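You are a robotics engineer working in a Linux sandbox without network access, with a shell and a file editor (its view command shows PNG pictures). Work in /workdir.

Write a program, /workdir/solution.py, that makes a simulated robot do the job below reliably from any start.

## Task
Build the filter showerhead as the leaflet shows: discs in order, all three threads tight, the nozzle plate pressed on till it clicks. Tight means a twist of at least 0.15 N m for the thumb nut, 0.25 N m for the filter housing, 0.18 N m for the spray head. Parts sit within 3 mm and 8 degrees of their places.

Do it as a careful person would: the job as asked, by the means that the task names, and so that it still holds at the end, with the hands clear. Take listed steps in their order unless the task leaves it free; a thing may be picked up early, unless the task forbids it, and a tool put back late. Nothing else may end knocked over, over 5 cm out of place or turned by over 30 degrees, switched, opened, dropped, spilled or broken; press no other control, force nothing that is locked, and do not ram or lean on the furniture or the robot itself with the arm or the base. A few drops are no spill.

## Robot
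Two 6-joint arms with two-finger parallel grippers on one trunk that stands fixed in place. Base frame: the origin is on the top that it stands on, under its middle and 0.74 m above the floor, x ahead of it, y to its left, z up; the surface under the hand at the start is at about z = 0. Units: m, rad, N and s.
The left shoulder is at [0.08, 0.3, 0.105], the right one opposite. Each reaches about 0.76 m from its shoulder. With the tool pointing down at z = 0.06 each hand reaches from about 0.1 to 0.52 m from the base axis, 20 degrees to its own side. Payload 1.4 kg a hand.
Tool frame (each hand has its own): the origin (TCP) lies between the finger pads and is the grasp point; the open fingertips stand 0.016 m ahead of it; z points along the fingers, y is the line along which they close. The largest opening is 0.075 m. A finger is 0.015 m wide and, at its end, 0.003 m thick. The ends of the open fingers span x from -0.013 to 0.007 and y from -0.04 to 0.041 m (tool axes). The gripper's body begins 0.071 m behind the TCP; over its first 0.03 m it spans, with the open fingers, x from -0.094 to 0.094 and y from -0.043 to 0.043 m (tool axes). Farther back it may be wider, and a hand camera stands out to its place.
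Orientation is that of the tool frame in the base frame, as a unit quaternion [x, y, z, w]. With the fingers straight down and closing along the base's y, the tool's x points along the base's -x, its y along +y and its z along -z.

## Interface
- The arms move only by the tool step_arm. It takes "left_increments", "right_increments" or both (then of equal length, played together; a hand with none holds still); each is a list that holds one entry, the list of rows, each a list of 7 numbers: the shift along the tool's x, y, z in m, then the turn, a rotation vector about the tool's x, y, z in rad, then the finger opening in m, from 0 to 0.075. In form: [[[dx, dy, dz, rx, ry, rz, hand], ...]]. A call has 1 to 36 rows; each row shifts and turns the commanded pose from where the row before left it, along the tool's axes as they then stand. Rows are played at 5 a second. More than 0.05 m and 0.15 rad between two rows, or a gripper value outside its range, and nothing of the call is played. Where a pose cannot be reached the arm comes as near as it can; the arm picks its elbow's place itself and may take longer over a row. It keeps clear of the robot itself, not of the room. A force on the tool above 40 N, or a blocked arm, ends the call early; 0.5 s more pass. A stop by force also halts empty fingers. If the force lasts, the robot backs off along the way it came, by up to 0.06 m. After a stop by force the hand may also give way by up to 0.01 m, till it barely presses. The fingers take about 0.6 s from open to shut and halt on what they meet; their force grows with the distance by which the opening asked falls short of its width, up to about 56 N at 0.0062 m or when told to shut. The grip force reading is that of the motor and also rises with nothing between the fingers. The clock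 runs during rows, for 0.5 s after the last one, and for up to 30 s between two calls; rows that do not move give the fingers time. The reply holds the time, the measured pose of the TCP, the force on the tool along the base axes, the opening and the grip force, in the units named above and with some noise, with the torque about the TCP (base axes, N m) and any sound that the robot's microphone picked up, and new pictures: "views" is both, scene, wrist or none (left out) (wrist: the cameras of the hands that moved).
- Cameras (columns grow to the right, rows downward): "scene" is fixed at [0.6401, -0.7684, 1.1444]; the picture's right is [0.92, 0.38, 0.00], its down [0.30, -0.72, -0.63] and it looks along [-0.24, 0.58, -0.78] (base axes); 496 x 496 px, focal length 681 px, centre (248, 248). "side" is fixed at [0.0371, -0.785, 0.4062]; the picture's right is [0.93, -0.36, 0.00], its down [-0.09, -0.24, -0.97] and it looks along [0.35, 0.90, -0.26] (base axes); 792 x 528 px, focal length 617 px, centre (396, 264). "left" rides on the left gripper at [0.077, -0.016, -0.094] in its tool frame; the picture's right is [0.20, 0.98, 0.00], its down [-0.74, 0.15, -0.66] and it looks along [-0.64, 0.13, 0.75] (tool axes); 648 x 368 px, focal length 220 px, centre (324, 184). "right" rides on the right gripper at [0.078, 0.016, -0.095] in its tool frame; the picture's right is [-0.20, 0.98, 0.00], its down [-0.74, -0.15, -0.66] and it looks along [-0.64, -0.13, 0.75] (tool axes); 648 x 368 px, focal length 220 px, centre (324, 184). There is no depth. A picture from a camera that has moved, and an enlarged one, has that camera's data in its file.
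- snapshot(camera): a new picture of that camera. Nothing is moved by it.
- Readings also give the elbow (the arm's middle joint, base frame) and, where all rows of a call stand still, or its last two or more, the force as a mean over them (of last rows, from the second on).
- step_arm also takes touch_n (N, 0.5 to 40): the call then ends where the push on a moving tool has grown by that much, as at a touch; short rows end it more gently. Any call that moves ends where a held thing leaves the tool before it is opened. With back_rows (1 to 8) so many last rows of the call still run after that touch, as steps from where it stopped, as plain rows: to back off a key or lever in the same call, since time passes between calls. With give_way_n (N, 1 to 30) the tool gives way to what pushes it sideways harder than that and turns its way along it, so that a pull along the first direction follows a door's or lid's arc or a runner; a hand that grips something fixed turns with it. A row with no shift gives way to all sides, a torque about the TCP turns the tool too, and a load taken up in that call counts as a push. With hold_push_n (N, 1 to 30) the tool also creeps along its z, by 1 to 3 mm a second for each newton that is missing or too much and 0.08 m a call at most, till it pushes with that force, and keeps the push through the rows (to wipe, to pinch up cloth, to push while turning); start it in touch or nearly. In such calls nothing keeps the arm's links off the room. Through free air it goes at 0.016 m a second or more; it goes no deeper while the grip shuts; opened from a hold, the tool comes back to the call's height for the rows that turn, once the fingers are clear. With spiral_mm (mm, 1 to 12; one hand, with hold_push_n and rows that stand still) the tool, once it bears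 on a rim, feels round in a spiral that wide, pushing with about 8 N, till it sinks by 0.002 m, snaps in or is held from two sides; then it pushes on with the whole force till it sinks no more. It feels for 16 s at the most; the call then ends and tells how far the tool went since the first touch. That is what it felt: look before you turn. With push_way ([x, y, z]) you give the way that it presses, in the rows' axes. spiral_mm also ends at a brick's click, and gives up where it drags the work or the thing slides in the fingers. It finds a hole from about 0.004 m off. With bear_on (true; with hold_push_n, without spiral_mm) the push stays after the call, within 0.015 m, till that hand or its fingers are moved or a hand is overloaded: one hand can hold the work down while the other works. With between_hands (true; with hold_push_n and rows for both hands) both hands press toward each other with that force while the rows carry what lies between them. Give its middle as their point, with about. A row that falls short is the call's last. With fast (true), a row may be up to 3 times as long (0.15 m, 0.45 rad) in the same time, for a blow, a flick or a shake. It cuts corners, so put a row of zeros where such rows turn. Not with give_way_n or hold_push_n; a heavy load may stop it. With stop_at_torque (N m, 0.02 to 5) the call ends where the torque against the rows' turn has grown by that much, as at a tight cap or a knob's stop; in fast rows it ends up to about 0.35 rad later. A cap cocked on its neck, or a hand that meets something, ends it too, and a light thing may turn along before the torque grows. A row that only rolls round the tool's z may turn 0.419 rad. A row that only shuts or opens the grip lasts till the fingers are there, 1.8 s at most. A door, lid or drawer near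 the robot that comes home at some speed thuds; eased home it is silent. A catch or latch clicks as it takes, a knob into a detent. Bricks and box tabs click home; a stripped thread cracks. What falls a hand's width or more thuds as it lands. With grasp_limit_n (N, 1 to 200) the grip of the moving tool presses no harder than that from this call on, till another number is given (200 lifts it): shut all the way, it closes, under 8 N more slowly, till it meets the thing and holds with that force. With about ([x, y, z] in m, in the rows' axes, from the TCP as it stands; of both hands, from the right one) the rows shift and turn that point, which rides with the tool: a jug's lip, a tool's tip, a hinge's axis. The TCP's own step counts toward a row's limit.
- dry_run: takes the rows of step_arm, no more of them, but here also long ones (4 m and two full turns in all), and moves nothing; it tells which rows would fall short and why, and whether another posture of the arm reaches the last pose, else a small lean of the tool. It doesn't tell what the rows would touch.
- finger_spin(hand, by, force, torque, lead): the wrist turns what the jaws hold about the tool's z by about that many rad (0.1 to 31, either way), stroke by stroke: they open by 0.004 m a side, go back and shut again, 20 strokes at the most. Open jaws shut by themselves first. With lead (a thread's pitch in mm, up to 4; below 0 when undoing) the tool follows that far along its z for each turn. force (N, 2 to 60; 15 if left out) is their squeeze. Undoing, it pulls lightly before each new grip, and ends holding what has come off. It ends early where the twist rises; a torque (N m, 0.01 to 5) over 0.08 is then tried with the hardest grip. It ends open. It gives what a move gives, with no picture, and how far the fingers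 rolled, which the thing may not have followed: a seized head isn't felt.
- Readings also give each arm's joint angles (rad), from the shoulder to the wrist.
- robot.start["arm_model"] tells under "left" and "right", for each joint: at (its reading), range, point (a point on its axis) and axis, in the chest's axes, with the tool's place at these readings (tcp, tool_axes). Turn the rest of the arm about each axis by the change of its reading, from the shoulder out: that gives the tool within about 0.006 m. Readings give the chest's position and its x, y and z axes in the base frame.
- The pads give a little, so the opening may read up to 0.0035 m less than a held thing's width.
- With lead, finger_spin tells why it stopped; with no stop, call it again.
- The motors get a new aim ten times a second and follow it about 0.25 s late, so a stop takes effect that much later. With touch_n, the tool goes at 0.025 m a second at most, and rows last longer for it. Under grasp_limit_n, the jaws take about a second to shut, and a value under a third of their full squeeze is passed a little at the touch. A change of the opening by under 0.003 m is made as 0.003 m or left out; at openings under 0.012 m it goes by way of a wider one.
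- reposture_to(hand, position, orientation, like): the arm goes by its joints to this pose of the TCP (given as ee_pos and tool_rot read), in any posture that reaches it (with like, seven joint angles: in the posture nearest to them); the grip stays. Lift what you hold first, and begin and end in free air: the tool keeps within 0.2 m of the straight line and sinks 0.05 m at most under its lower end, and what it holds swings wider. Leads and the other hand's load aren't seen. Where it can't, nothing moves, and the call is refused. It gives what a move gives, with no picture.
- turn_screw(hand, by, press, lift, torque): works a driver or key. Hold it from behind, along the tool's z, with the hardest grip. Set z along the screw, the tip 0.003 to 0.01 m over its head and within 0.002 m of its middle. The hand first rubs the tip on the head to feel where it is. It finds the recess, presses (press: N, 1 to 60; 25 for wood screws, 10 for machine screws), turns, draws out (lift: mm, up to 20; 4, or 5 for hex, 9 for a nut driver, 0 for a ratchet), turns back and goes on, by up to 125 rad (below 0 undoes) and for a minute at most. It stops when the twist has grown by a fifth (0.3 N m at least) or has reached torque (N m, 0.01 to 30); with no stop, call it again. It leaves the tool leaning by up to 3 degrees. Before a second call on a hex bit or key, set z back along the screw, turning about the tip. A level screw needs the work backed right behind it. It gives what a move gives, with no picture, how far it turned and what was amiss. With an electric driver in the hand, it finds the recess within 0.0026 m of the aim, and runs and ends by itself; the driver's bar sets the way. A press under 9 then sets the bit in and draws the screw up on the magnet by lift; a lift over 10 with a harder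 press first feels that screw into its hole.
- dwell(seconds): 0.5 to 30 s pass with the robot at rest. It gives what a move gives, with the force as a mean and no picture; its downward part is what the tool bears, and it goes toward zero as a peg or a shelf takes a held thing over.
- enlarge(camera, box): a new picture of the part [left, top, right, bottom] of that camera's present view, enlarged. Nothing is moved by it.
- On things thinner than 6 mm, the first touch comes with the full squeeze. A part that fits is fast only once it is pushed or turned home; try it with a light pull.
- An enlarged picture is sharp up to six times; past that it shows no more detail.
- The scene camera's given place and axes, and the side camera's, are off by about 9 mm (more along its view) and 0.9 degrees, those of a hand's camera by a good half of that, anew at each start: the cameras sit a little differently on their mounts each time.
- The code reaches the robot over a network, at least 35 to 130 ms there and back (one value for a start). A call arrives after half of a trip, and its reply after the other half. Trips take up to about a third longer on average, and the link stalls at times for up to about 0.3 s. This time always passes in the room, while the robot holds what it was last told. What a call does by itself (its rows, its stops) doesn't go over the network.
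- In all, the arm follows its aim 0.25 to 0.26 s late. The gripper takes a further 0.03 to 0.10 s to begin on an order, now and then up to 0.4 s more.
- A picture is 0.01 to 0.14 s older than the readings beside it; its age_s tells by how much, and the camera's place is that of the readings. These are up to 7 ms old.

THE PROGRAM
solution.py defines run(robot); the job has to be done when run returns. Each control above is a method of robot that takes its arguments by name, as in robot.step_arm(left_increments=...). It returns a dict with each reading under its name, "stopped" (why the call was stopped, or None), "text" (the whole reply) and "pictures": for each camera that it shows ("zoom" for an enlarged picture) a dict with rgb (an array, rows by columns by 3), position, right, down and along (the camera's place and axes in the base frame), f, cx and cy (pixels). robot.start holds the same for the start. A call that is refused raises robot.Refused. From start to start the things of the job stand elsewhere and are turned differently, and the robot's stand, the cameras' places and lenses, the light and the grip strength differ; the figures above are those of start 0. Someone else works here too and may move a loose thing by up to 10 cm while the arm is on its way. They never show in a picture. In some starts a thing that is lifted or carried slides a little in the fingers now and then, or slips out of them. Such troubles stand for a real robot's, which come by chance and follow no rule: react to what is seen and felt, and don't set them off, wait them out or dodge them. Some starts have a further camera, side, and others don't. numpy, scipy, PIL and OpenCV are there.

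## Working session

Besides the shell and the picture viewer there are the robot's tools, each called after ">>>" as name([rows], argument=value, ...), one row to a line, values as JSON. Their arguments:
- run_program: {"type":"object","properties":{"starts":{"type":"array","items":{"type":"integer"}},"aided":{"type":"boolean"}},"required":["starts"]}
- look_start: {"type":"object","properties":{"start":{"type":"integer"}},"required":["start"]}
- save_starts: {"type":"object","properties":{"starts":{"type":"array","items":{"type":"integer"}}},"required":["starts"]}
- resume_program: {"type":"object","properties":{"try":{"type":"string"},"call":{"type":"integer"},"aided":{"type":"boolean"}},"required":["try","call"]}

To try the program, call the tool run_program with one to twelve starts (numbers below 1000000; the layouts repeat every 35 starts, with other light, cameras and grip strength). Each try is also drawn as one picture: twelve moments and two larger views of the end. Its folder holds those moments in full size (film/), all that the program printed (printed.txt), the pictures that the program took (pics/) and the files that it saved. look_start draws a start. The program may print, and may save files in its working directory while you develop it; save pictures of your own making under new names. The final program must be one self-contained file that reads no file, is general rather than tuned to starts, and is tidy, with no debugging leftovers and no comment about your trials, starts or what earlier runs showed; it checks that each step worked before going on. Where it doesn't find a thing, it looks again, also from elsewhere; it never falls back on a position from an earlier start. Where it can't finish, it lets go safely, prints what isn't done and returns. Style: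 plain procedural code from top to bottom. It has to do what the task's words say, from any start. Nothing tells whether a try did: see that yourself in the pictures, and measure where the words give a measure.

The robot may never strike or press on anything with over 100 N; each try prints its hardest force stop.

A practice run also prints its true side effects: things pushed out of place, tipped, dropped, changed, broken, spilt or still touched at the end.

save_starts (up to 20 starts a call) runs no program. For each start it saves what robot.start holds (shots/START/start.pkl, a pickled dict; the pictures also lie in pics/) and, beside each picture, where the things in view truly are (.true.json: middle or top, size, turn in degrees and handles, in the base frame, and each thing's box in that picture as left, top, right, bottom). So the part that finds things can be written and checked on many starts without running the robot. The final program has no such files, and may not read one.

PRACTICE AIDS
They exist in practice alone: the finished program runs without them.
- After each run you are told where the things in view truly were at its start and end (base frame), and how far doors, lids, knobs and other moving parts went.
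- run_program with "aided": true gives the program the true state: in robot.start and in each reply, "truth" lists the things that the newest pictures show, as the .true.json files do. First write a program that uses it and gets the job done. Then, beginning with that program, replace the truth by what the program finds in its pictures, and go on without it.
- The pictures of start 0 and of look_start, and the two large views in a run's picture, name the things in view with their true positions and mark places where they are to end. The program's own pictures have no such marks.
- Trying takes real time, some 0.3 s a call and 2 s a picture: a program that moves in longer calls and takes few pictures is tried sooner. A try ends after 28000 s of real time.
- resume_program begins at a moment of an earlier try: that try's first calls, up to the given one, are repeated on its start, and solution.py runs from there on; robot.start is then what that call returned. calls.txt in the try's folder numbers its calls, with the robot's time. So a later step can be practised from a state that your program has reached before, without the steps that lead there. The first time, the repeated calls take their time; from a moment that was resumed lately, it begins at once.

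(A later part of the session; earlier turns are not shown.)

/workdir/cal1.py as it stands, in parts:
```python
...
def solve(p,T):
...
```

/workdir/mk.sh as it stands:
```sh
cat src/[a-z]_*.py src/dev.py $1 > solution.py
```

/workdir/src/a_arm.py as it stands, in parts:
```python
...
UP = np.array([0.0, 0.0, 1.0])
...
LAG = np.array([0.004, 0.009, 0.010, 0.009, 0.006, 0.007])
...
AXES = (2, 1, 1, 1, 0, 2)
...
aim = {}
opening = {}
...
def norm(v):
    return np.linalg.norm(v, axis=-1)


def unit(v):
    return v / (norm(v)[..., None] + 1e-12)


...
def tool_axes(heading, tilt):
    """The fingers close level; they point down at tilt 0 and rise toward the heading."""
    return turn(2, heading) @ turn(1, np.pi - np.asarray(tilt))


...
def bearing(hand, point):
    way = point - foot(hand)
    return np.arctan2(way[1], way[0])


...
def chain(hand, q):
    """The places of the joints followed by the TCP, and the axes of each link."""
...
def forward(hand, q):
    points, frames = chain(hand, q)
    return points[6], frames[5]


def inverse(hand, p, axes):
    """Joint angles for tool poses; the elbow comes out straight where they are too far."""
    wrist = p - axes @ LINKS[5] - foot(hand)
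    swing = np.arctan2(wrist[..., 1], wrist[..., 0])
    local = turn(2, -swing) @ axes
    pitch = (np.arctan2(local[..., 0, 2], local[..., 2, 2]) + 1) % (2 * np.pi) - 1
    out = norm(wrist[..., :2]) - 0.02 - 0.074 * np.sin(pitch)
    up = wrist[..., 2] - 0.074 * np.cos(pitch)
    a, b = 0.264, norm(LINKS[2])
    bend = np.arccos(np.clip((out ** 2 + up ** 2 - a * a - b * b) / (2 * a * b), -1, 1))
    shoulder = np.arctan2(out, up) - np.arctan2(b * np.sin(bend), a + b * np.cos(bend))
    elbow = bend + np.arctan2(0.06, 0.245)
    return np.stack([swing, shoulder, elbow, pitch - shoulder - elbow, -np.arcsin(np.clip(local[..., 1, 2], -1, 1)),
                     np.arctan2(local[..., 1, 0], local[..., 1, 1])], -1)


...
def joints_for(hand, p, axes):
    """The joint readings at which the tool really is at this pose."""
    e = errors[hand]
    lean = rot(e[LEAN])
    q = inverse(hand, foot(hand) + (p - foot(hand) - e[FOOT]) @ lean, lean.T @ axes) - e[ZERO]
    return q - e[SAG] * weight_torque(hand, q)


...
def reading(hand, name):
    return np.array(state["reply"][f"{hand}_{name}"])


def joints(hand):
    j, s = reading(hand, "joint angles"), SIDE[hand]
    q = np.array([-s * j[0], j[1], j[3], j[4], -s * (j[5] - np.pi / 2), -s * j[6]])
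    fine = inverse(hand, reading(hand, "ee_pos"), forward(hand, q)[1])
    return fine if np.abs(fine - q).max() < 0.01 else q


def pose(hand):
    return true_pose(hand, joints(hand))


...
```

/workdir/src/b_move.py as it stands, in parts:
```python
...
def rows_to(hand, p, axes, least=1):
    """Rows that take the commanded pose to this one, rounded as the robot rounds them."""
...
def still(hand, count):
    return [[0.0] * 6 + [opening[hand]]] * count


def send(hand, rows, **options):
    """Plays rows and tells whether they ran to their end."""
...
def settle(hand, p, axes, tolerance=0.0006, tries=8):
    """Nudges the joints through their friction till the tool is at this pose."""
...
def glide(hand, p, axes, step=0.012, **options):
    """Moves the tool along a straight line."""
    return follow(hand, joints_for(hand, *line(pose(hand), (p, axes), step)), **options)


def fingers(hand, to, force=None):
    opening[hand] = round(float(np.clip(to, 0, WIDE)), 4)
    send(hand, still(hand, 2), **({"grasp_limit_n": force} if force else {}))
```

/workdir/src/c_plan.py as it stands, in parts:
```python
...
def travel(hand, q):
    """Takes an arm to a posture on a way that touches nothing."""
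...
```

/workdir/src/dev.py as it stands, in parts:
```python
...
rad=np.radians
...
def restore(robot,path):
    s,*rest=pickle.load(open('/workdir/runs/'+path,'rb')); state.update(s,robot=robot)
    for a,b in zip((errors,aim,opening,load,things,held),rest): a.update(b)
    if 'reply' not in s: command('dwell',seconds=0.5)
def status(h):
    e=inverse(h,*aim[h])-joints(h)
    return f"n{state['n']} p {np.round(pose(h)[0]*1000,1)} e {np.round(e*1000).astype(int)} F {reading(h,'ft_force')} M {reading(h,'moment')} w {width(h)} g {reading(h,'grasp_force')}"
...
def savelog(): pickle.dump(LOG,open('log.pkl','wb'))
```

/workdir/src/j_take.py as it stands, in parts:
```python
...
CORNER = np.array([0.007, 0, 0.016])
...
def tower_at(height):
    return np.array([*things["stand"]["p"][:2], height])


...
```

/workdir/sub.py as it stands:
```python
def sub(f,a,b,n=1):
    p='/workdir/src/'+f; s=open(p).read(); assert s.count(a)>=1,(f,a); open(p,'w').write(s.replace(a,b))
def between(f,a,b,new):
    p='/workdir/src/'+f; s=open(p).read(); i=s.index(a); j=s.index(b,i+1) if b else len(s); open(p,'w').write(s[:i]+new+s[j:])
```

View /workdir/m.png

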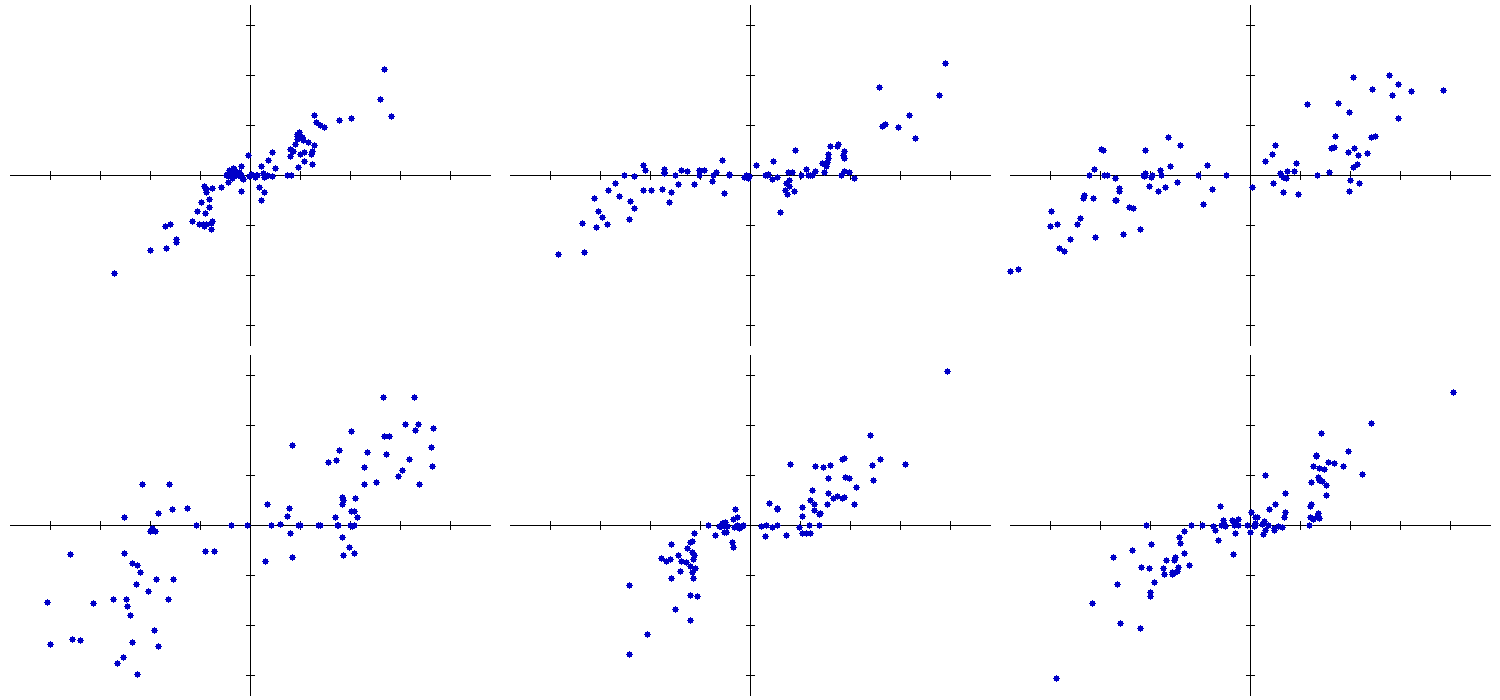

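```bash
cd /workdir; python3 - <<'E'
from sub import *
sub('a_arm.py','def inverse(','''def jacobian(hand, q):
    """How the TCP shifts and the tool turns with each joint, one row a joint."""
    points, frames = chain(hand, q)
    axes = np.array([frames[j][:, AXES[j]] for j in range(6)])
    return np.c_[np.cross(axes, points[6] - np.array(points[:6])), axes]


def inverse(''')
E
cat > e13.py <<'E'
def nudge(hand,miss,ramp,k=0.7):
    way=np.sign(miss); lead=inverse(hand,*aim[hand])-joints(hand)
    push=np.where(np.abs(miss)>0.0007,way*np.maximum(way*lead,k*LAG)+miss,0)
    return send(hand,rows_to(hand,*forward(hand,joints(hand)+np.clip(push,-0.04,0.04)),ramp)+still(hand,1))
def settle2(hand,p,axes,ramp,wrist):
    goal=joints_for(hand,p,axes); out=[]
    for k in range(7):
        at,turned=pose(hand); e=p-at; out.append(norm(e[:2])*1000)
        if norm(e[:2])<0.0003 and abs(e[2])<0.0015: break
        miss=goal-joints(hand)
        if wrist and norm(e[:2])<0.002:
            J=jacobian(hand,joints(hand))[3:5,:3]; d=np.linalg.solve(J[:,:2].T,e[:2])
            if abs(e[2]-d@J[:,2])<0.0015: miss=np.r_[0,0,0,d,0]; out[-1]*=-1
        nudge(hand,miss,ramp)
    return out
def run(robot):
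    restore(robot,'027_start0/ck_seal.pkl'); hand='right'; tilt=rad(45); heading=bearing(hand,tower_at(0))
    axes=tool_axes(heading,tilt); p=tower_at(0.2)-axes@CORNER; opening[hand]=0.051
    travel(hand,joints_for(hand,p,axes))
    for ramp,wrist in ((4,0),(1,1),(3,1)):
        dice=np.random.RandomState(0); print(ramp,wrist)
        for k in range(9):
            g=p+dice.randn(3)*0.002; print('  ',np.round(settle2(hand,g,axes,ramp,wrist),1))
    savelog()
    # stiffness: closed fingers on the block's top
    fingers(hand,0,20); axes=tool_axes(heading,rad(35)); c=tower_at(0.168)-axes@CORNER+0.004*unit(axes[:,2]*[1,1,0])*0
    glide(hand,c+0.01*UP,axes); settle(hand,c+0.004*UP,axes); glide(hand,c-0.002*UP,axes,0.002)
    K=np.array([80,80,80,10,10,10.]); q0=joints(hand)
    for F in (2,4,8,12,16,12,8,4):
        q=q0+jacobian(hand,q0)[:,2]*-F/K
        send(hand,rows_to(hand,*forward(hand,q),4)+still(hand,4)); J=jacobian(hand,joints(hand))
        print(F,status(hand),reading(hand,'mean force'),'tau',np.round(-J@np.r_[reading(hand,'mean force'),reading(hand,'moment')],2))
E
sh mk.sh "x1.py e13.py"
```

```text
(no output)
```

>>> resume_program(try="027_start0", call=128, aided=true)

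```text
start 0: the program ran to its end; ended at 442 s after 160 calls; force stops 0; side effects: none; picture: runs/029_start0/film.png
truly, at the start (base frame, m): housing seal middle [0.332, -0.222, 0.019], turned -85.0 degrees; mesh screen middle [0.548, -0.107, 0.004], turned 136.0 degrees; copper filter disc middle [0.422, 0.104, 0.007], turned -140.0 degrees; calcium filter disc middle [0.309, 0.22, 0.007], turned 124.0 degrees; carbon filter disc middle [0.504, 0.269, 0.007], turned 155.0 degrees; clay filter disc middle [0.542, 0.103, 0.007], turned 165.0 degrees; zeolite filter disc middle [0.411, 0.199, 0.007], turned 30.0 degrees; mesh screen middle [0.247, 0.054, 0.004], turned -2.0 degrees; flow limiter middle [0.33, -0.131, 0.01], turned 85.0 degrees; rubber washer middle [0.34, -0.28, 0.02], turned -90.0 degrees; thumb nut middle [0.33, 0.102, 0.007], turned -65.0 degrees; filter housing middle [0.605, -0.172, 0.029], turned 79.0 degrees; spray head middle [0.299, -0.025, 0.031], turned 76.0 degrees; nozzle plate middle [0.427, -0.155, 0.007], turned -76.0 degrees; leaflet middle [0.715, 0.176, 0.133], turned -90.0 degrees
truly, at the end (base frame, m): housing seal middle [0.41, -0.049, 0.071], turned -113.0 degrees; mesh screen middle [0.548, -0.107, 0.004], turned 136.0 degrees; copper filter disc middle [0.422, 0.104, 0.007], turned -140.0 degrees; calcium filter disc middle [0.309, 0.22, 0.007], turned 124.0 degrees; carbon filter disc middle [0.504, 0.269, 0.007], turned 155.0 degrees; clay filter disc middle [0.542, 0.103, 0.007], turned 165.0 degrees; zeolite filter disc middle [0.411, 0.199, 0.007], turned 30.0 degrees; mesh screen middle [0.247, 0.054, 0.004], turned -2.0 degrees; flow limiter middle [0.33, -0.131, 0.01], turned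 85.0 degrees; rubber washer middle [0.34, -0.28, 0.02], turned -90.0 degrees; filter housing middle [0.605, -0.172, 0.029], turned 79.0 degrees; spray head middle [0.299, -0.025, 0.031], turned 76.0 degrees; nozzle plate middle [0.427, -0.155, 0.007], turned -76.0 degrees; leaflet middle [0.715, 0.176, 0.133], turned -90.0 degrees
4 0
   [5.  0.6 0.7 0.1]
   [3.  1.3 1.1 1.1 1.  0.6 0.2]
   [4.7 1.1 1.3 1.5 1.6 0.8 0.7]
   [1.2 0.5 0.9 0.4 1.3 0.4 0.3]
   [0.8 0.3 0.2]
   [2.9 1.1 0.6 0.6 0.8 0.7 0.7]
   [4.7 0.9 1.  0.7 0.4 0.4 0.3]
   [3.7 2.2 0.3 0.4 1.3 1.  0.9]
   [4.1 0.3 1.  0.2 0.5 1.  0.6]
1 1
   [ 3.2 -0.9  2.5 -0.7 -0.7 -1.7  0.5]
   [ 3.5 -0.5  0.7 -0.6 -0.6 -0.4 -1.2]
   [4.9 2.5 2.  1.3 0. ]
   [ 1.3 -1.  -0.7 -0.6 -1.5 -1.7 -0.4]
   [ 1.6 -1.3  0.2]
   [ 3.   2.1 -1.4 -0.5 -0.6 -0.6 -0.5]
   [ 6.3  1.3 -1.  -0.7 -0.7 -0.5 -0.3]
   [ 3.7 -1.4 -0.9 -0.4  0.1]
   [ 5.5 -1.  -1.3  0.2]
3 1
   [ 3.7 -1.9 -0.9 -0.5  0.1]
   [ 3.2  1.   1.1 -0.8  0.2]
   [ 4.8  0.8  3.   2.5 -1.2  0.3]
   [ 1.4  0.5 -1.  -0.7 -0.3 -0.6  0.1]
   [ 0.8 -1.4 -1.  -1.3 -0.7 -0.6  0.2]
   [ 3.  -1.2 -1.1 -0.4  0.3]
   [ 4.6 -0.3  0.5 -0.7  1.1 -1.   0.9]
   [ 3.1 -0.7 -1.  -0.3  0.3]
   [ 5.5 -1.6 -1.   0.5  0.2]
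2 n281 p [405.7 -52.9 185.5] e [ 2 10  7 26  3  2] F [-0.3  0.9  1.6] M [-0.01 -0.04  0.02] w 0.0 g 0.0 [-0.04  0.39  1.46] tau [-0.16  0.61  0.6   0.25  0.05  0.02]
4 n282 p [405.7 -53.1 185.2] e [ 3 19 17 50  4  2] F [0.5 0.9 2.8] M [ 0.   -0.01 -0.01] w 0.0 g 0.0 [0.33 0.61 2.64] tau [-0.11  1.03  1.1   0.47  0.05 -0.02]
8 n283 p [405.  -53.2 183.7] e [  2  41  30 102   6   1] F [0.5 0.7 5.8] M [ 0.05 -0.01 -0.01] w 0.0 g 0.0 [0.83 0.63 6.24] tau [ 0.01  2.49  2.54  1.04  0.05 -0.04]
12 n284 p [403.6 -53.5 182.2] e [  1  58  49 145  10  -2] F [ 0.8  0.6 10.1] M [-0.02 -0.01 -0.04] w 0.0 g 0.0 [ 0.65  0.73 10.15] tau [-0.04  4.05  3.93  1.45  0.04 -0.04]
16 n285 p [402.6 -53.2 180.8] e [  0  79  64 196  14  -2] F [ 0.8  0.5 13.9] M [ 0.07 -0.04  0.01] w 0.0 g 0.0 [ 1.03  0.49 13.96] tau [ 0.09  5.66  5.44  2.01  0.06 -0.02]
12 n286 p [402.9 -52.8 182.2] e [ -2  57  51 142   7  -2] F [-0.3  0.5 11.9] M [ 0.   -0.02 -0.03] w 0.0 g 0.0 [-0.34  0.44 11.77] tau [-0.21  4.82  4.38  1.46  0.12 -0.06]
8 n287 p [404.6 -52.8 183.7] e [  1  41  30 102   7   1] F [-0.2  0.8  9. ] M [ 0.02  0.01 -0.02] w 0.0 g 0.0 [0.38 0.28 8.68] tau [ 0.02  3.51  3.32  1.19  0.04 -0.04]
4 n288 p [405.3 -52.7 185.1] e [ 2 18 19 47  4  1] F [1.2 0.1 2.5] M [-0.02  0.02 -0.01] w 0.0 g 0.0 [ 0.25 -0.02  3.22] tau [ 0.08  1.27  1.2   0.41 -0.02 -0.  ]
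```

```bash
cd /workdir; ls; ls src; wc -l src/*.py; cat mk.sh; cat src/a_arm.py src/b_move.py
```

```text
T0.pkl
V13.pkl
W.pkl
a.txt
a1.py
a2.py
a3.py
a4.py
a5.py
a6.py
a7.py
a8.py
a9.py
all0.pkl
b.txt
cal1.py
cal2.py
cal3.py
cal4.py
e1.py
e10.py
e11.py
e12.py
e13.py
e2.py
e3.py
e4.py
e5.py
e6.py
e7.py
e8.py
e9.py
err0.pkl
err13.pkl
err20.pkl
err8.pkl
explib.py
fine0.pkl
fine12.pkl
fine13.pkl
fine16.pkl
fine20.pkl
fine24.pkl
fine29.pkl
fine3.pkl
fine30.pkl
fine33.pkl
fine6.pkl
fine8.pkl
geo1.py
id0.pkl
id0b.pkl
id12.pkl
id13.pkl
id16.pkl
id20.pkl
id24.pkl
id29.pkl
id3.pkl
id30.pkl
id33.pkl
id6.pkl
id8.pkl
kin.py
lib0.py
m.png
mk.sh
off.py
pics
plan.py
rough.pkl
runs
shots
solution.py
src
start0
sub.py
t.py
tf.py
tools.py
tr.py
vis.py
x0.py
x1.py
a_arm.py
b_move.py
c_plan.py
d_see.py
dev.py
e_match.py
f_colour.py
g_calib.py
h_find.py
i_parts.py
j_take.py
k_fit.py
  182 src/a_arm.py
   80 src/b_move.py
  131 src/c_plan.py
   63 src/d_see.py
   44 src/dev.py
  120 src/e_match.py
   82 src/f_colour.py
  122 src/g_calib.py
   91 src/h_find.py
  165 src/i_parts.py
  159 src/j_take.py
   73 src/k_fit.py
 1312 total
cat src/[a-z]_*.py src/dev.py $1 > solution.py
import cv2
import numpy as np
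from scipy.optimize import least_squares
from scipy.spatial.distance import cdist
from scipy.spatial.transform import Rotation

SIDE = {"left": 1, "right": -1}
OTHER = {"left": "right", "right": "left"}
UP = np.array([0.0, 0.0, 1.0])
WIDE = 0.075

# The six joints of an arm: their ranges, the lag that friction gives them, and a raised resting posture.
LOW = np.array([-2.583, -0.9, 0.7, -1.536, -1.536, -2.059])
HIGH = np.array([3.019, 2.059, 3.054, 1.536, 1.536, 2.059])
LAG = np.array([0.004, 0.009, 0.010, 0.009, 0.006, 0.007])
REST = np.array([0.0, -0.55, 1.75, 1.3, 0.0, 0.0])
AXES = (2, 1, 1, 1, 0, 2)
LINKS = np.array([[0.02, 0, 0], [0, 0, 0.264], [-0.06, 0, 0.245], [0, 0, 0.074], [0, 0, 0], [0.044, 0, 0.1663]])
MAST = np.array([(0, 0, 0.01, 0.055)] + [(-0.3 * max(z - 0.1, 0), 0, z, 0.04) for z in np.arange(0.06, 0.7, 0.04)])

# What makes an arm differ from its readings: joint zeros, joint sag per N m, shift and turn of its foot,
# shift and turn of its camera. The usual value and the spread of each.
ZERO, SAG, FOOT, LEAN, MOUNT, SKEW = slice(0, 6), slice(6, 12), slice(12, 15), slice(15, 18), slice(18, 21), slice(21, 24)
USUAL = np.r_[np.zeros(6), 0, 0.001, 0.002, 0.008, 0.027, 0, 0, 0, 0.008, 0, -0.008, 0, np.zeros(6)]
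SPREAD = np.r_[0.015, 0.02, 0.02, 0.06, 0.035, 0.035, 1e-6, 0.0005, 0.001, 0.003, 0.008, 1e-6,
               [0.015] * 3, [0.009] * 3, [0.007] * 3, [0.008] * 3]

state = {}
errors = {}
aim = {}
opening = {}
load = {}
things = {}
held = {}


class Trouble(Exception):
    """A step that did not work."""


# ---------------------------------------------------------------- geometry

def norm(v):
    return np.linalg.norm(v, axis=-1)


def unit(v):
    return v / (norm(v)[..., None] + 1e-12)


def rot(vector):
    return Rotation.from_rotvec(vector).as_matrix()


def rotvec(matrix):
    return Rotation.from_matrix(matrix).as_rotvec()


def turn(axis, angle):
    """Turns about the x, y or z axis, for one angle or an array of them."""
    angle = np.asarray(angle, float)
    matrix = np.zeros(angle.shape + (3, 3))
    i, j = (axis + 1) % 3, (axis + 2) % 3
    matrix[..., axis, axis] = 1
    matrix[..., i, i] = matrix[..., j, j] = np.cos(angle)
    matrix[..., j, i] = np.sin(angle)
    matrix[..., i, j] = -np.sin(angle)
    return matrix


def apply(matrix, vector):
    return (matrix @ np.asarray(vector)[..., None])[..., 0]


def tool_axes(heading, tilt):
    """The fingers close level; they point down at tilt 0 and rise toward the heading."""
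    return turn(2, heading) @ turn(1, np.pi - np.asarray(tilt))


def foot(hand):
    return np.array([0.06, 0.3 * SIDE[hand], 0.105])


def bearing(hand, point):
    way = point - foot(hand)
    return np.arctan2(way[1], way[0])


# ---------------------------------------------------------------- the arms

def chain(hand, q):
    """The places of the joints followed by the TCP, and the axes of each link."""
    points, frames = [np.broadcast_to(foot(hand), q.shape[:-1] + (3,))], [np.eye(3)]
    for j in range(6):
        frames.append(frames[-1] @ turn(AXES[j], q[..., j]))
        points.append(points[-1] + frames[-1] @ LINKS[j])
    return points, frames[1:]


def forward(hand, q):
    points, frames = chain(hand, q)
    return points[6], frames[5]


def jacobian(hand, q):
    """How the TCP shifts and the tool turns with each joint, one row a joint."""
    points, frames = chain(hand, q)
    axes = np.array([frames[j][:, AXES[j]] for j in range(6)])
    return np.c_[np.cross(axes, points[6] - np.array(points[:6])), axes]


def inverse(hand, p, axes):
    """Joint angles for tool poses; the elbow comes out straight where they are too far."""
    wrist = p - axes @ LINKS[5] - foot(hand)
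    swing = np.arctan2(wrist[..., 1], wrist[..., 0])
    local = turn(2, -swing) @ axes
    pitch = (np.arctan2(local[..., 0, 2], local[..., 2, 2]) + 1) % (2 * np.pi) - 1
    out = norm(wrist[..., :2]) - 0.02 - 0.074 * np.sin(pitch)
    up = wrist[..., 2] - 0.074 * np.cos(pitch)
    a, b = 0.264, norm(LINKS[2])
    bend = np.arccos(np.clip((out ** 2 + up ** 2 - a * a - b * b) / (2 * a * b), -1, 1))
    shoulder = np.arctan2(out, up) - np.arctan2(b * np.sin(bend), a + b * np.cos(bend))
    elbow = bend + np.arctan2(0.06, 0.245)
    return np.stack([swing, shoulder, elbow, pitch - shoulder - elbow, -np.arcsin(np.clip(local[..., 1, 2], -1, 1)),
                     np.arctan2(local[..., 1, 0], local[..., 1, 1])], -1)


def weight_torque(hand, q):
    """The torque that the arm's own weight puts on each joint."""
    points, frames = chain(hand, q)
    masses = [(1, 1.47, (points[1] + points[2]) / 2), (2, 0.98, (points[2] + points[3]) / 2),
              (3, 0.47, (points[3] + points[4]) / 2), (5, 0.9, points[4] + 0.053 * frames[5][..., 2])]
    torque = np.zeros(q.shape)
    for j in range(1, 5):
        lever = sum(mass * (middle - points[j]) for link, mass, middle in masses if link >= j)
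        axis = frames[j][..., AXES[j]]
        torque[..., j] = 9.81 * (lever[..., 0] * axis[..., 1] - lever[..., 1] * axis[..., 0])
    return torque


def true_joints(hand, q, e):
    return q + e[ZERO] + e[SAG] * weight_torque(hand, q)


def true_pose(hand, q, e=None):
    """Where the tool really is at these joint readings."""
    e = errors[hand] if e is None else e
    p, axes = forward(hand, true_joints(hand, q, e))
    lean = rot(e[LEAN])
    return foot(hand) + e[FOOT] + (p - foot(hand)) @ lean.T, lean @ axes


def joints_for(hand, p, axes):
    """The joint readings at which the tool really is at this pose."""
    e = errors[hand]
    lean = rot(e[LEAN])
    q = inverse(hand, foot(hand) + (p - foot(hand) - e[FOOT]) @ lean, lean.T @ axes) - e[ZERO]
    return q - e[SAG] * weight_torque(hand, q)


def slack(q):
    """How far the joints are from the ends of their ranges."""
    return np.minimum(q - LOW, HIGH - q).min(-1)


def reading(hand, name):
    return np.array(state["reply"][f"{hand}_{name}"])


def joints(hand):
    j, s = reading(hand, "joint angles"), SIDE[hand]
    q = np.array([-s * j[0], j[1], j[3], j[4], -s * (j[5] - np.pi / 2), -s * j[6]])
    fine = inverse(hand, reading(hand, "ee_pos"), forward(hand, q)[1])
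    return fine if np.abs(fine - q).max() < 0.01 else q


def pose(hand):
    return true_pose(hand, joints(hand))


def width(hand):
    return float(reading(hand, "gripper_width"))


# ---------------------------------------------------------------- moving

def command(name, **arguments):
    reply = getattr(state["robot"], name)(**arguments)
    if "left_ee_pos" in reply:
        state["reply"] = reply
    return reply


def rows_to(hand, p, axes, least=1):
    """Rows that take the commanded pose to this one, rounded as the robot rounds them."""
    p0, axes0 = aim[hand]
    count = max(least, int(norm(p - p0) / 0.048) + 1, int(norm(rotvec(axes0.T @ axes)) / 0.145) + 1)
    rows = []
    for left in range(count, 0, -1):
        shift, spin = np.round((p - p0) @ axes0 / left, 4), np.round(rotvec(axes0.T @ axes) / left, 4)
        p0, axes0 = p0 + axes0 @ shift, axes0 @ rot(spin)
        rows.append([*shift.tolist(), *spin.tolist(), opening[hand]])
    aim[hand] = p0, axes0
    return rows


def still(hand, count):
    return [[0.0] * 6 + [opening[hand]]] * count


def send(hand, rows, **options):
    """Plays rows and tells whether they ran to their end."""
    for first in range(0, len(rows), 36):
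        reply = command("step_arm", **{f"{hand}_increments": [rows[first:first + 36]]}, **options)
        if reply["stopped"] or "out of reach" in reply["text"] or "commanded pose" in reply["text"]:
            aim[hand] = forward(hand, joints(hand))
            return False
    return True


def follow(hand, path, rest=0, **options):
    """Goes through these joint readings, one row each, leading every joint by its lag."""
    path = np.vstack([joints(hand), path])
    lead, rows = inverse(hand, *aim[hand]) - path[0], []
    for before, q in zip(path, path[1:]):
        lead = np.clip(lead + 4 * (q - before), -LAG, LAG)
        rows += rows_to(hand, *forward(hand, q + lead))
    return send(hand, rows + still(hand, rest), **options)


def settle(hand, p, axes, tolerance=0.0006, tries=8):
    """Nudges the joints through their friction till the tool is at this pose."""
    goal = joints_for(hand, p, axes)
    for _ in range(tries):
        at, turned = pose(hand)
        if norm((at - p) * [1, 1, 0.6]) < tolerance and norm(rotvec(turned.T @ axes)) < 0.015:
            return True
        miss = goal - joints(hand)
        way = np.sign(miss)
        lead = inverse(hand, *aim[hand]) - joints(hand)
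        push = np.where(np.abs(miss) > 0.001, way * np.maximum(way * lead, 0.7 * LAG) + miss, 0.6 * lead)
        if not send(hand, rows_to(hand, *forward(hand, joints(hand) + np.clip(push, -0.04, 0.04))) + still(hand, 1)):
            return False
    return False


def line(start, end, step):
    """Tool poses at even steps along a straight line."""
    spin = rotvec(start[1].T @ end[1])
    count = int(max(norm(end[0] - start[0]) / step, norm(spin) / (5 * step))) + 1
    part = np.arange(1, count + 1)[:, None] / count
    return start[0] + part * (end[0] - start[0]), start[1] @ rot(part * spin)


def glide(hand, p, axes, step=0.012, **options):
    """Moves the tool along a straight line."""
    return follow(hand, joints_for(hand, *line(pose(hand), (p, axes), step)), **options)


def fingers(hand, to, force=None):
    opening[hand] = round(float(np.clip(to, 0, WIDE)), 4)
    send(hand, still(hand, 2), **({"grasp_limit_n": force} if force else {}))
```

```bash
cd /workdir; cat src/c_plan.py src/d_see.py src/e_match.py
```

```text
# ---------------------------------------------------------------- keeping clear of things

def hand_balls(hand, gap):
    """Balls (x, y, z, radius) that cover the fingers, the gripper and its camera, in tool axes."""
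    balls = []
    for s in (1, -1):
        for z, xs, out, radius in ((0.011, (0.002, -0.008), 0.0, 0.005), (-0.005, (0.001, -0.018), 0.004, 0.007),
                                   (-0.025, (-0.002, -0.02, -0.035), 0.008, 0.01),
                                   (-0.048, (-0.005, -0.03, -0.055, -0.078, -0.095), 0.011, 0.014)):
            balls += [(x, s * (gap / 2 + out), z, radius) for x in xs]
        balls += [(0.002, s * (gap / 2 + out), z, radius) for out, z, radius in ((0.003, 0.002, 0.006), (0.006, -0.014, 0.008), (0.013, -0.036, 0.01), (0.019, -0.05, 0.011), (0.01, -0.064, 0.011))]
    balls += [(x, y, -0.076, 0.019) for x in (-0.012, -0.047, -0.083) for y in (-0.027, 0, 0.027)]
    balls += [(-0.044, 0, z, 0.036) for z in (-0.1, -0.135, -0.17)]
    balls += [(x, -0.14 * SIDE[hand] * (x + 0.044), -0.105, radius)
              for x, radius in ((0, 0.013), (0.025, 0.013), (0.05, 0.013), (0.085, 0.022))]
    return np.array(balls)


def arm_balls(hand, q, gap, carried=()):
    """Middles and radii of balls that cover an arm (the first ten), its hand and what it carries."""
    points, frames = chain(hand, true_joints(hand, q, errors[hand]))
    knee = points[2] + frames[2] @ [-0.06, 0, 0.03]
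    arm = [points[1] + part * (points[2] - points[1]) for part in (0.3, 0.55, 0.8, 1)]
    arm += [knee + part * (points[3] - knee) for part in (0, 0.25, 0.5, 0.75, 1)]
    arm.append(points[4] + frames[3] @ [-0.06, 0, 0])
    balls = np.vstack([hand_balls(hand, gap), *carried])
    middles = np.concatenate([np.stack(arm, -2), points[6][..., None, :] + balls[:, :3] @ np.swapaxes(frames[5], -1, -2)], -2)
    return foot(hand) + errors[hand][FOOT] + (middles - foot(hand)) @ rot(errors[hand][LEAN]).T, np.r_[[0.045] * 9, 0.04, balls[:, 3]]


def post(p, radius, top, half=(0, 0), yaw=0.0):
    """An obstacle: a rectangle on the table, widened by a radius, up to a height."""
    return p[0], p[1], radius, top, *half, np.cos(yaw), np.sin(yaw)


def beside(points, posts):
    """How far points lie beside each post, seen from above."""
    x, y = points[..., None, 0] - posts[:, 0], points[..., None, 1] - posts[:, 1]
    along, across = abs(x * posts[:, 6] + y * posts[:, 7]) - posts[:, 4], abs(y * posts[:, 6] - x * posts[:, 7]) - posts[:, 5]
    return np.hypot(np.maximum(along, 0), np.maximum(across, 0)) + np.minimum(np.maximum(along, across), 0) - posts[:, 2]


def obstacles(*ignored):
    plates = [post(foot(hand) + errors[hand][FOOT], 0, 0.022, (0.038, 0.102)) for hand in SIDE]
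    return np.array(plates + [row for name, thing in things.items() if name not in ignored for row in thing["posts"]])


def rooms(hand, q, posts, gap, carried=(), floor=0.0):
    """The room between each ball of an arm and the floor, the posts and the robot; the fingertips may reach the floor."""
    middles, radii = arm_balls(hand, q, gap, carried)
    across = beside(middles, posts)
    above = middles[..., None, 2] - posts[:, 3]
    room = np.where((across > 0) & (above > 0), np.hypot(across, above), np.maximum(across, above)).min(-1)
    room = np.minimum(room, middles[..., 2] - floor + 0.01 * (radii < 0.009))
    others, sizes = arm_balls(OTHER[hand], joints(OTHER[hand]), opening[OTHER[hand]], load[OTHER[hand]])
    fixed = np.vstack([np.c_[others, sizes + 0.012], MAST, [(*foot(OTHER[hand])[:2], z, 0.07) for z in (0.02, 0.09)]])
    room = np.minimum(room, (cdist(middles.reshape(-1, 3), fixed[:, :3]) - fixed[:, 3]).min(-1).reshape(room.shape))
    own = np.concatenate([middles[..., :3, :], np.broadcast_to(foot(hand) - [[0, 0, 0.08], [0, 0, 0.01]], q.shape[:-1] + (2, 3))], -2)
    room[..., 10:] = np.minimum(room[..., 10:], norm(middles[..., 10:, None, :] - own[..., None, :, :]).min(-1) - 0.06)
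    return room - radii, radii < 0.009


def clearance(hand, q, posts, floor=0.0):
    return rooms(hand, q, posts, opening[hand], load[hand], floor)[0].min(-1)


def awkwardness(hand, p, axes, posts, gap):
    """How near joint ends and obstacles come along runs of tool poses: 0 if they are far, infinite if they are met."""
    q = joints_for(hand, p, np.broadcast_to(axes, p.shape + (3,)))
    ease = np.zeros(p.shape[:-2] + (3,))
    ease[..., 0] = slack(q).min(-1) / 0.25
    able = ease[..., 0] > 0.15
    if able.any():
        room, tips = rooms(hand, q[able], posts, gap)
        ease[able, 1:] = np.c_[room[..., ~tips].min((-1, -2)) / 0.02, room[..., tips].min((-1, -2)) / 0.008 + 0.2]
    return np.where(ease.min(-1) > 0.15, (np.maximum(1 - ease, 0) ** 2).sum(-1), np.inf)


def route(a, b, room):
    """Joint postures from a to b with free straight moves between them; None if none is found."""
    ends = np.array([a, b])
    tight = room(ends) - 0.003

    def free(x, y):
        q = np.linspace(x, y, int(np.abs(y - x).max() / 0.04) + 3)
        need = np.minimum(0.025, (tight + 0.06 * np.abs(q[:, None] - ends).max(-1)).min(-1))
        return (room(q) > need).all()

    if free(a, b):
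        return [a, b]
    dice, trees = np.random.RandomState(1), [[[a]], [[b]]]
    for count in range(900):
        tree, rest = trees[count % 2], trees[1 - count % 2]
        middle = a + (b - a) * dice.rand()
        wish = np.clip(middle + 0.4 * dice.rand() * (REST - middle) * [0, 1, 1, 1, 0, 0] + 0.4 * dice.randn(6), LOW + 0.08, HIGH - 0.08)
        branch = min(tree, key=lambda path: np.abs(path[-1] - wish).sum())
        q = branch[-1] + (wish - branch[-1]) * min(1, dice.choice([0.2, 0.6]) / np.abs(wish - branch[-1]).max())
        if not free(branch[-1], q):
            continue
        tree.append(branch + [q])
        meeting = min(rest, key=lambda path: np.abs(path[-1] - q).sum())
        if free(meeting[-1], q):
            path = (tree[-1] + meeting[::-1])[::1 - 2 * (count % 2)]
            short, i = [a], 0
            while i < len(path) - 1:
                i = next(j for j in range(len(path) - 1, i, -1) if j == i + 1 or free(path[i], path[j]))
                short.append(path[i])
            return short
    return None


def travel(hand, q):
    """Takes an arm to a posture on a way that touches nothing."""
    for _ in range(3):
        posts = obstacles()
        corners = route(joints(hand), q, lambda x: clearance(hand, x, posts, 0.05))
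        if corners is None:
            raise Trouble(f"no free way for the {hand} arm")
        path = []
        for a, b in zip(corners, corners[1:]):
            p, axes = forward(hand, np.linspace(a, b, 11))
            spin = norm(rotvec(np.swapaxes(axes[:-1], 1, 2) @ axes[1:])).max()
            count = int(10 * max(norm(np.diff(p, axis=0)).max() / 0.038, spin / 0.12, np.abs(b - a).max() / 1.5)) + 1
            part = np.r_[0.4, np.arange(1, count), count - 0.4, count] / count if count > 1 else np.array([0.5, 1])
            path += list(a + part[:, None] * (b - a))
        if follow(hand, path, rest=1) and np.abs(joints(hand) - q).max() < 0.05:
            return
        aim[hand] = forward(hand, joints(hand))
    raise Trouble(f"the {hand} arm was stopped on its way")


# ---------------------------------------------------------------- pictures

def camera_axes(picture):
    return Rotation.from_matrix(np.array([picture["right"], picture["down"], picture["along"]]).T).as_matrix()


def camera_at(hand, p, axes, e=None):
    """The place and axes of a hand's camera for a tool pose."""
    e = errors[hand] if e is None else e
    offset, mounted = state["mount"][hand]
    return p + axes @ (offset + e[MOUNT]), axes @ rot(e[SKEW]) @ mounted


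def view_of(hand, picture):
    """A hand camera's picture, with the joint readings at which it was taken."""
    return placed({"hand": hand, "q": joints(hand), "gap": width(hand), "other": (joints(OTHER[hand]), width(OTHER[hand])),
                   "rgb": np.asarray(picture["rgb"]),
                   "f": picture["f"], "c": np.array([picture["cx"], picture["cy"]]) - 0.5})


def placed(view):
    """Sets where the camera really was, by the present knowledge of the arm."""
    view["p"], view["R"] = camera_at(view["hand"], *true_pose(view["hand"], view["q"]))
    return view


def project(view, points):
    local = (points - view["p"]) @ view["R"]
    return view["c"] + view["f"] * local[..., :2] / np.maximum(local[..., 2:], 1e-3)


def rays(view, pixels):
    flat = (np.asarray(pixels) - view["c"]) / view["f"]
    return unit(np.concatenate([flat, np.ones(flat.shape[:-1] + (1,))], -1) @ view["R"].T)


def snapshot(hand):
    return view_of(hand, command("snapshot", camera=hand)["pictures"][hand])


def close_up(hand, point, radius):
    """An enlarged picture of what lies within a radius of a point."""
    f, size = state["lens"][hand]
    p, axes = camera_at(hand, *pose(hand))
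    local = (point - p) @ axes
    depth = max(local[2], 0.03)
    half = np.clip(f * radius * norm(local) / depth ** 2, size[1] / 12, size[1] / 2) * size / size[1]
    corner = np.clip(size / 2 + f * local[:2] / depth - half, 0, size - 2 * half)
    box = [int(v) for v in (*corner, *(corner + 2 * half))]
    return view_of(hand, command("enlarge", camera=hand, box=box)["pictures"]["zoom"])


def begin(robot):
    """Takes in the robot's first readings."""
    state.update(robot=robot, reply=robot.start, mount={}, lens={})
    for hand in SIDE:
        errors[hand], opening[hand], load[hand] = USUAL.copy(), WIDE, ()
        aim[hand] = p, axes = forward(hand, joints(hand))
        picture = robot.start["pictures"][hand]
        state["mount"][hand] = (np.array(picture["position"]) - p) @ axes, axes.T @ camera_axes(picture)
        state["lens"][hand] = picture["f"], np.array(np.shape(picture["rgb"])[1::-1])


# ---------------------------------------------------------------- matching outlines of round things

def frame(axis):
    """Axes whose z is the given one."""
    x = unit(np.cross([0, 1, 0] if abs(axis[1]) < 0.9 else [1, 0, 0], axis))
    return np.array([x, np.cross(axis, x), axis]).T


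def hidden(shape, points, eye):
    """Which points the round body with this profile (radius, height) hides from the eye."""
    a, b = shape[:-1], shape[1:]
    way, far = unit(eye - points), norm(eye - points)[:, None]
    x, y, z, dx, dy, dz = (column[:, None] for column in (*points.T, *way.T))
    flat = np.abs(b[:, 1] - a[:, 1]) < 1e-6
    with np.errstate(all="ignore"):
        t = (a[flat, 1] - z) / dz
        r = np.hypot(x + t * dx, y + t * dy)
        covered = ((t > 0.0007) & (t < far) & ((r - a[flat, 0]) * (r - b[flat, 0]) < 0)).any(1)
        a, b = a[~flat], b[~flat]
        slope = (b[:, 0] - a[:, 0]) / (b[:, 1] - a[:, 1])
        r, dr = a[:, 0] - 2e-5 + slope * (z - a[:, 1]), slope * dz
        square, linear = dx * dx + dy * dy - dr * dr, x * dx + y * dy - r * dr
        root = np.sqrt(linear * linear - square * (x * x + y * y - r * r))
        for t in ((root - linear) / square, (-root - linear) / square):
            covered |= ((t > 0.0007) & (t < far) & ((z + t * dz - a[:, 1]) * (z + t * dz - b[:, 1]) < 0)).any(1)
    return covered


def outline(shape, eye, gap):
    """Points on the visible rims and flanks of a round body, and the way the line runs at each."""
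    points, ways = [], []
    for i, (r, z, sharp) in enumerate(shape):
        if r > 0:
            angle = np.linspace(0, 2 * np.pi, max(16, int(2 * np.pi * r / gap)), endpoint=False)
            out = eye[0] * np.cos(angle) + eye[1] * np.sin(angle) - r
            facing = [dz * out > dr * (eye[2] - z) for dr, dz, _ in np.diff(shape[max(i - 1, 0):i + 2], axis=0)]
            angle = angle[(facing[0] != facing[-1]) | (sharp > 0)]
            points.append(np.c_[r * np.cos(angle), r * np.sin(angle), 0 * angle + z])
            ways.append(np.c_[-np.sin(angle), np.cos(angle), 0 * angle])
    for (r0, z0, _), (r1, z1, _) in zip(shape, shape[1:]):
        cosine = (r0 + (r1 - r0) * (eye[2] - z0) / (z1 - z0)) / norm(eye[:2]) if z1 - z0 > 0.0012 else 1
        if abs(cosine) < 1:
            count = max(2, int((z1 - z0) / gap))
            for angle in np.arctan2(eye[1], eye[0]) + np.array([1, -1]) * np.arccos(cosine):
                a, b = (np.array([r * np.cos(angle), r * np.sin(angle), z]) for r, z in ((r0, z0), (r1, z1)))
                points.append(a + (np.arange(count)[:, None] + 0.5) / count * (b - a))
                ways.append(np.tile(unit(b - a), (count, 1)))
    points, ways = np.vstack(points), np.vstack(ways)
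    seen = ~hidden(shape, points, eye)
    return points[seen], ways[seen]


def inside(view, pixels, border=3):
    return ((pixels > border) & (pixels < np.array(view["rgb"].shape[1::-1]) - 1 - border)).all(-1)


def behind_robot(view, points, trim):
    """Which points the robot, made a little thinner, hides from a view."""
    if "robot" not in view:
        hand = view["hand"]
        own = np.column_stack(arm_balls(hand, view["q"], view["gap"]))[np.r_[:10, 10 + np.flatnonzero(hand_balls(hand, WIDE)[:, 2] > -0.09)]]
        view["robot"] = np.vstack([own, np.column_stack(arm_balls(OTHER[hand], *view["other"])), MAST * [1, 1, 1, 0.8],
                                   [(*foot(h)[:2], z, 0.04) for h in SIDE for z in (0.045, 0.105)]]) - [*view["p"], 0]
    middles, radii = view["robot"][:, :3], view["robot"][:, 3] - trim
    along = unit(points - view["p"]) @ middles.T
    return ((along > 0) & (along < norm(points - view["p"])[..., None]) & (norm(middles) ** 2 - along ** 2 < radii ** 2)).any(-1)


def contour(view, shape, p, axis):
    """The outline of a round body at a pose: its points from p, and their normals in the picture."""
    axes = frame(axis)
    eye = (view["p"] - p) @ axes
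    if not inside(view, project(view, p + shape[:, 1:2] * axis), -view["f"] * 0.04 / norm(eye)).any():
        return np.zeros((0, 3)), np.zeros((0, 2))
    points, ways = outline(shape, eye, max(2.5 * norm(eye) / view["f"], 0.0006))
    points, ways = points @ axes.T, ways @ axes.T
    pixels = project(view, p + points)
    along = unit(project(view, p + points + 1e-4 * ways) - pixels)
    seen = inside(view, pixels) & ~behind_robot(view, p + points, 0.001)
    return points[seen], np.c_[along[:, 1], -along[:, 0]][seen]


def sample(image, pixels, how=cv2.INTER_LINEAR):
    grid = np.clip(pixels, -9, 9999).reshape(-1, pixels.shape[-2], 2).astype(np.float32)
    values = cv2.remap(image, grid, None, how, borderMode=cv2.BORDER_REPLICATE)
    return values.reshape(pixels.shape[:-1] + image.shape[2:])


def soft(view):
    if "soft" not in view:
        view["soft"] = cv2.GaussianBlur(np.sqrt(view["rgb"].astype(np.float32) / 255), (0, 0), 0.7)
    return view["soft"]


def best_shift(view, pixels, normals, reach):
    """The shift, of up to about so many pixels, that lays an outline best on edges that run its way."""
    if "grain" not in view:
        x, y = (cv2.Sobel(soft(view), -1, k, 1 - k) / 8 for k in (1, 0))
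        view["grain"] = np.dstack([(x * x - y * y).sum(-1), (2 * x * y).sum(-1)]) / ((x * x + y * y).sum(-1, keepdims=True) + 1e-4)
    grain = cv2.GaussianBlur(view["grain"], (0, 0), reach / 22)
    shifts = np.stack(np.meshgrid(*[np.linspace(-reach, reach, 31)] * 2), -1).reshape(-1, 2)
    doubled = np.c_[normals[:, 0] ** 2 - normals[:, 1] ** 2, 2 * normals[:, 0] * normals[:, 1]]
    scores = np.einsum("snk,nk->s", sample(grain, shifts[:, None] + pixels), doubled)
    return shifts[(scores * (1 - 0.25 * (norm(shifts) / reach) ** 2)).argmax()]


def edges(view, pixels, normals, reach):
    """The clearest edge near each pixel along its normal, and how much to trust it."""
    steps = np.arange(-reach - 1, reach + 1.01, 0.5)
    across = pixels[:, None] + steps[:, None] * normals[:, None]
    along = np.c_[-normals[:, 1], normals[:, 0]][:, None]
    strip = sum(sample(soft(view), across + k * along, cv2.INTER_CUBIC) for k in (-1.5, 0, 1.5)) / 3
    slope = norm(np.gradient(strip, 0.5, axis=1))
    peaks = (slope[:, 1:-1] >= slope[:, :-2]) & (slope[:, 1:-1] > slope[:, 2:])
    best = (peaks * np.sqrt(slope[:, 1:-1]) * np.exp(-0.5 * (steps[1:-1] / reach) ** 2)).argmax(1) + 1
    a, b, c = (slope[np.arange(len(pixels)), best + k] for k in (-1, 0, 1))
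    offset = np.where(peaks.any(1), steps[best] + 0.25 * (a - c) / np.minimum(a - 2 * b + c, -1e-9), 0)
    return pixels + offset[:, None] * normals, peaks.any(1) * np.clip(b / 0.03, 0, 1)
```

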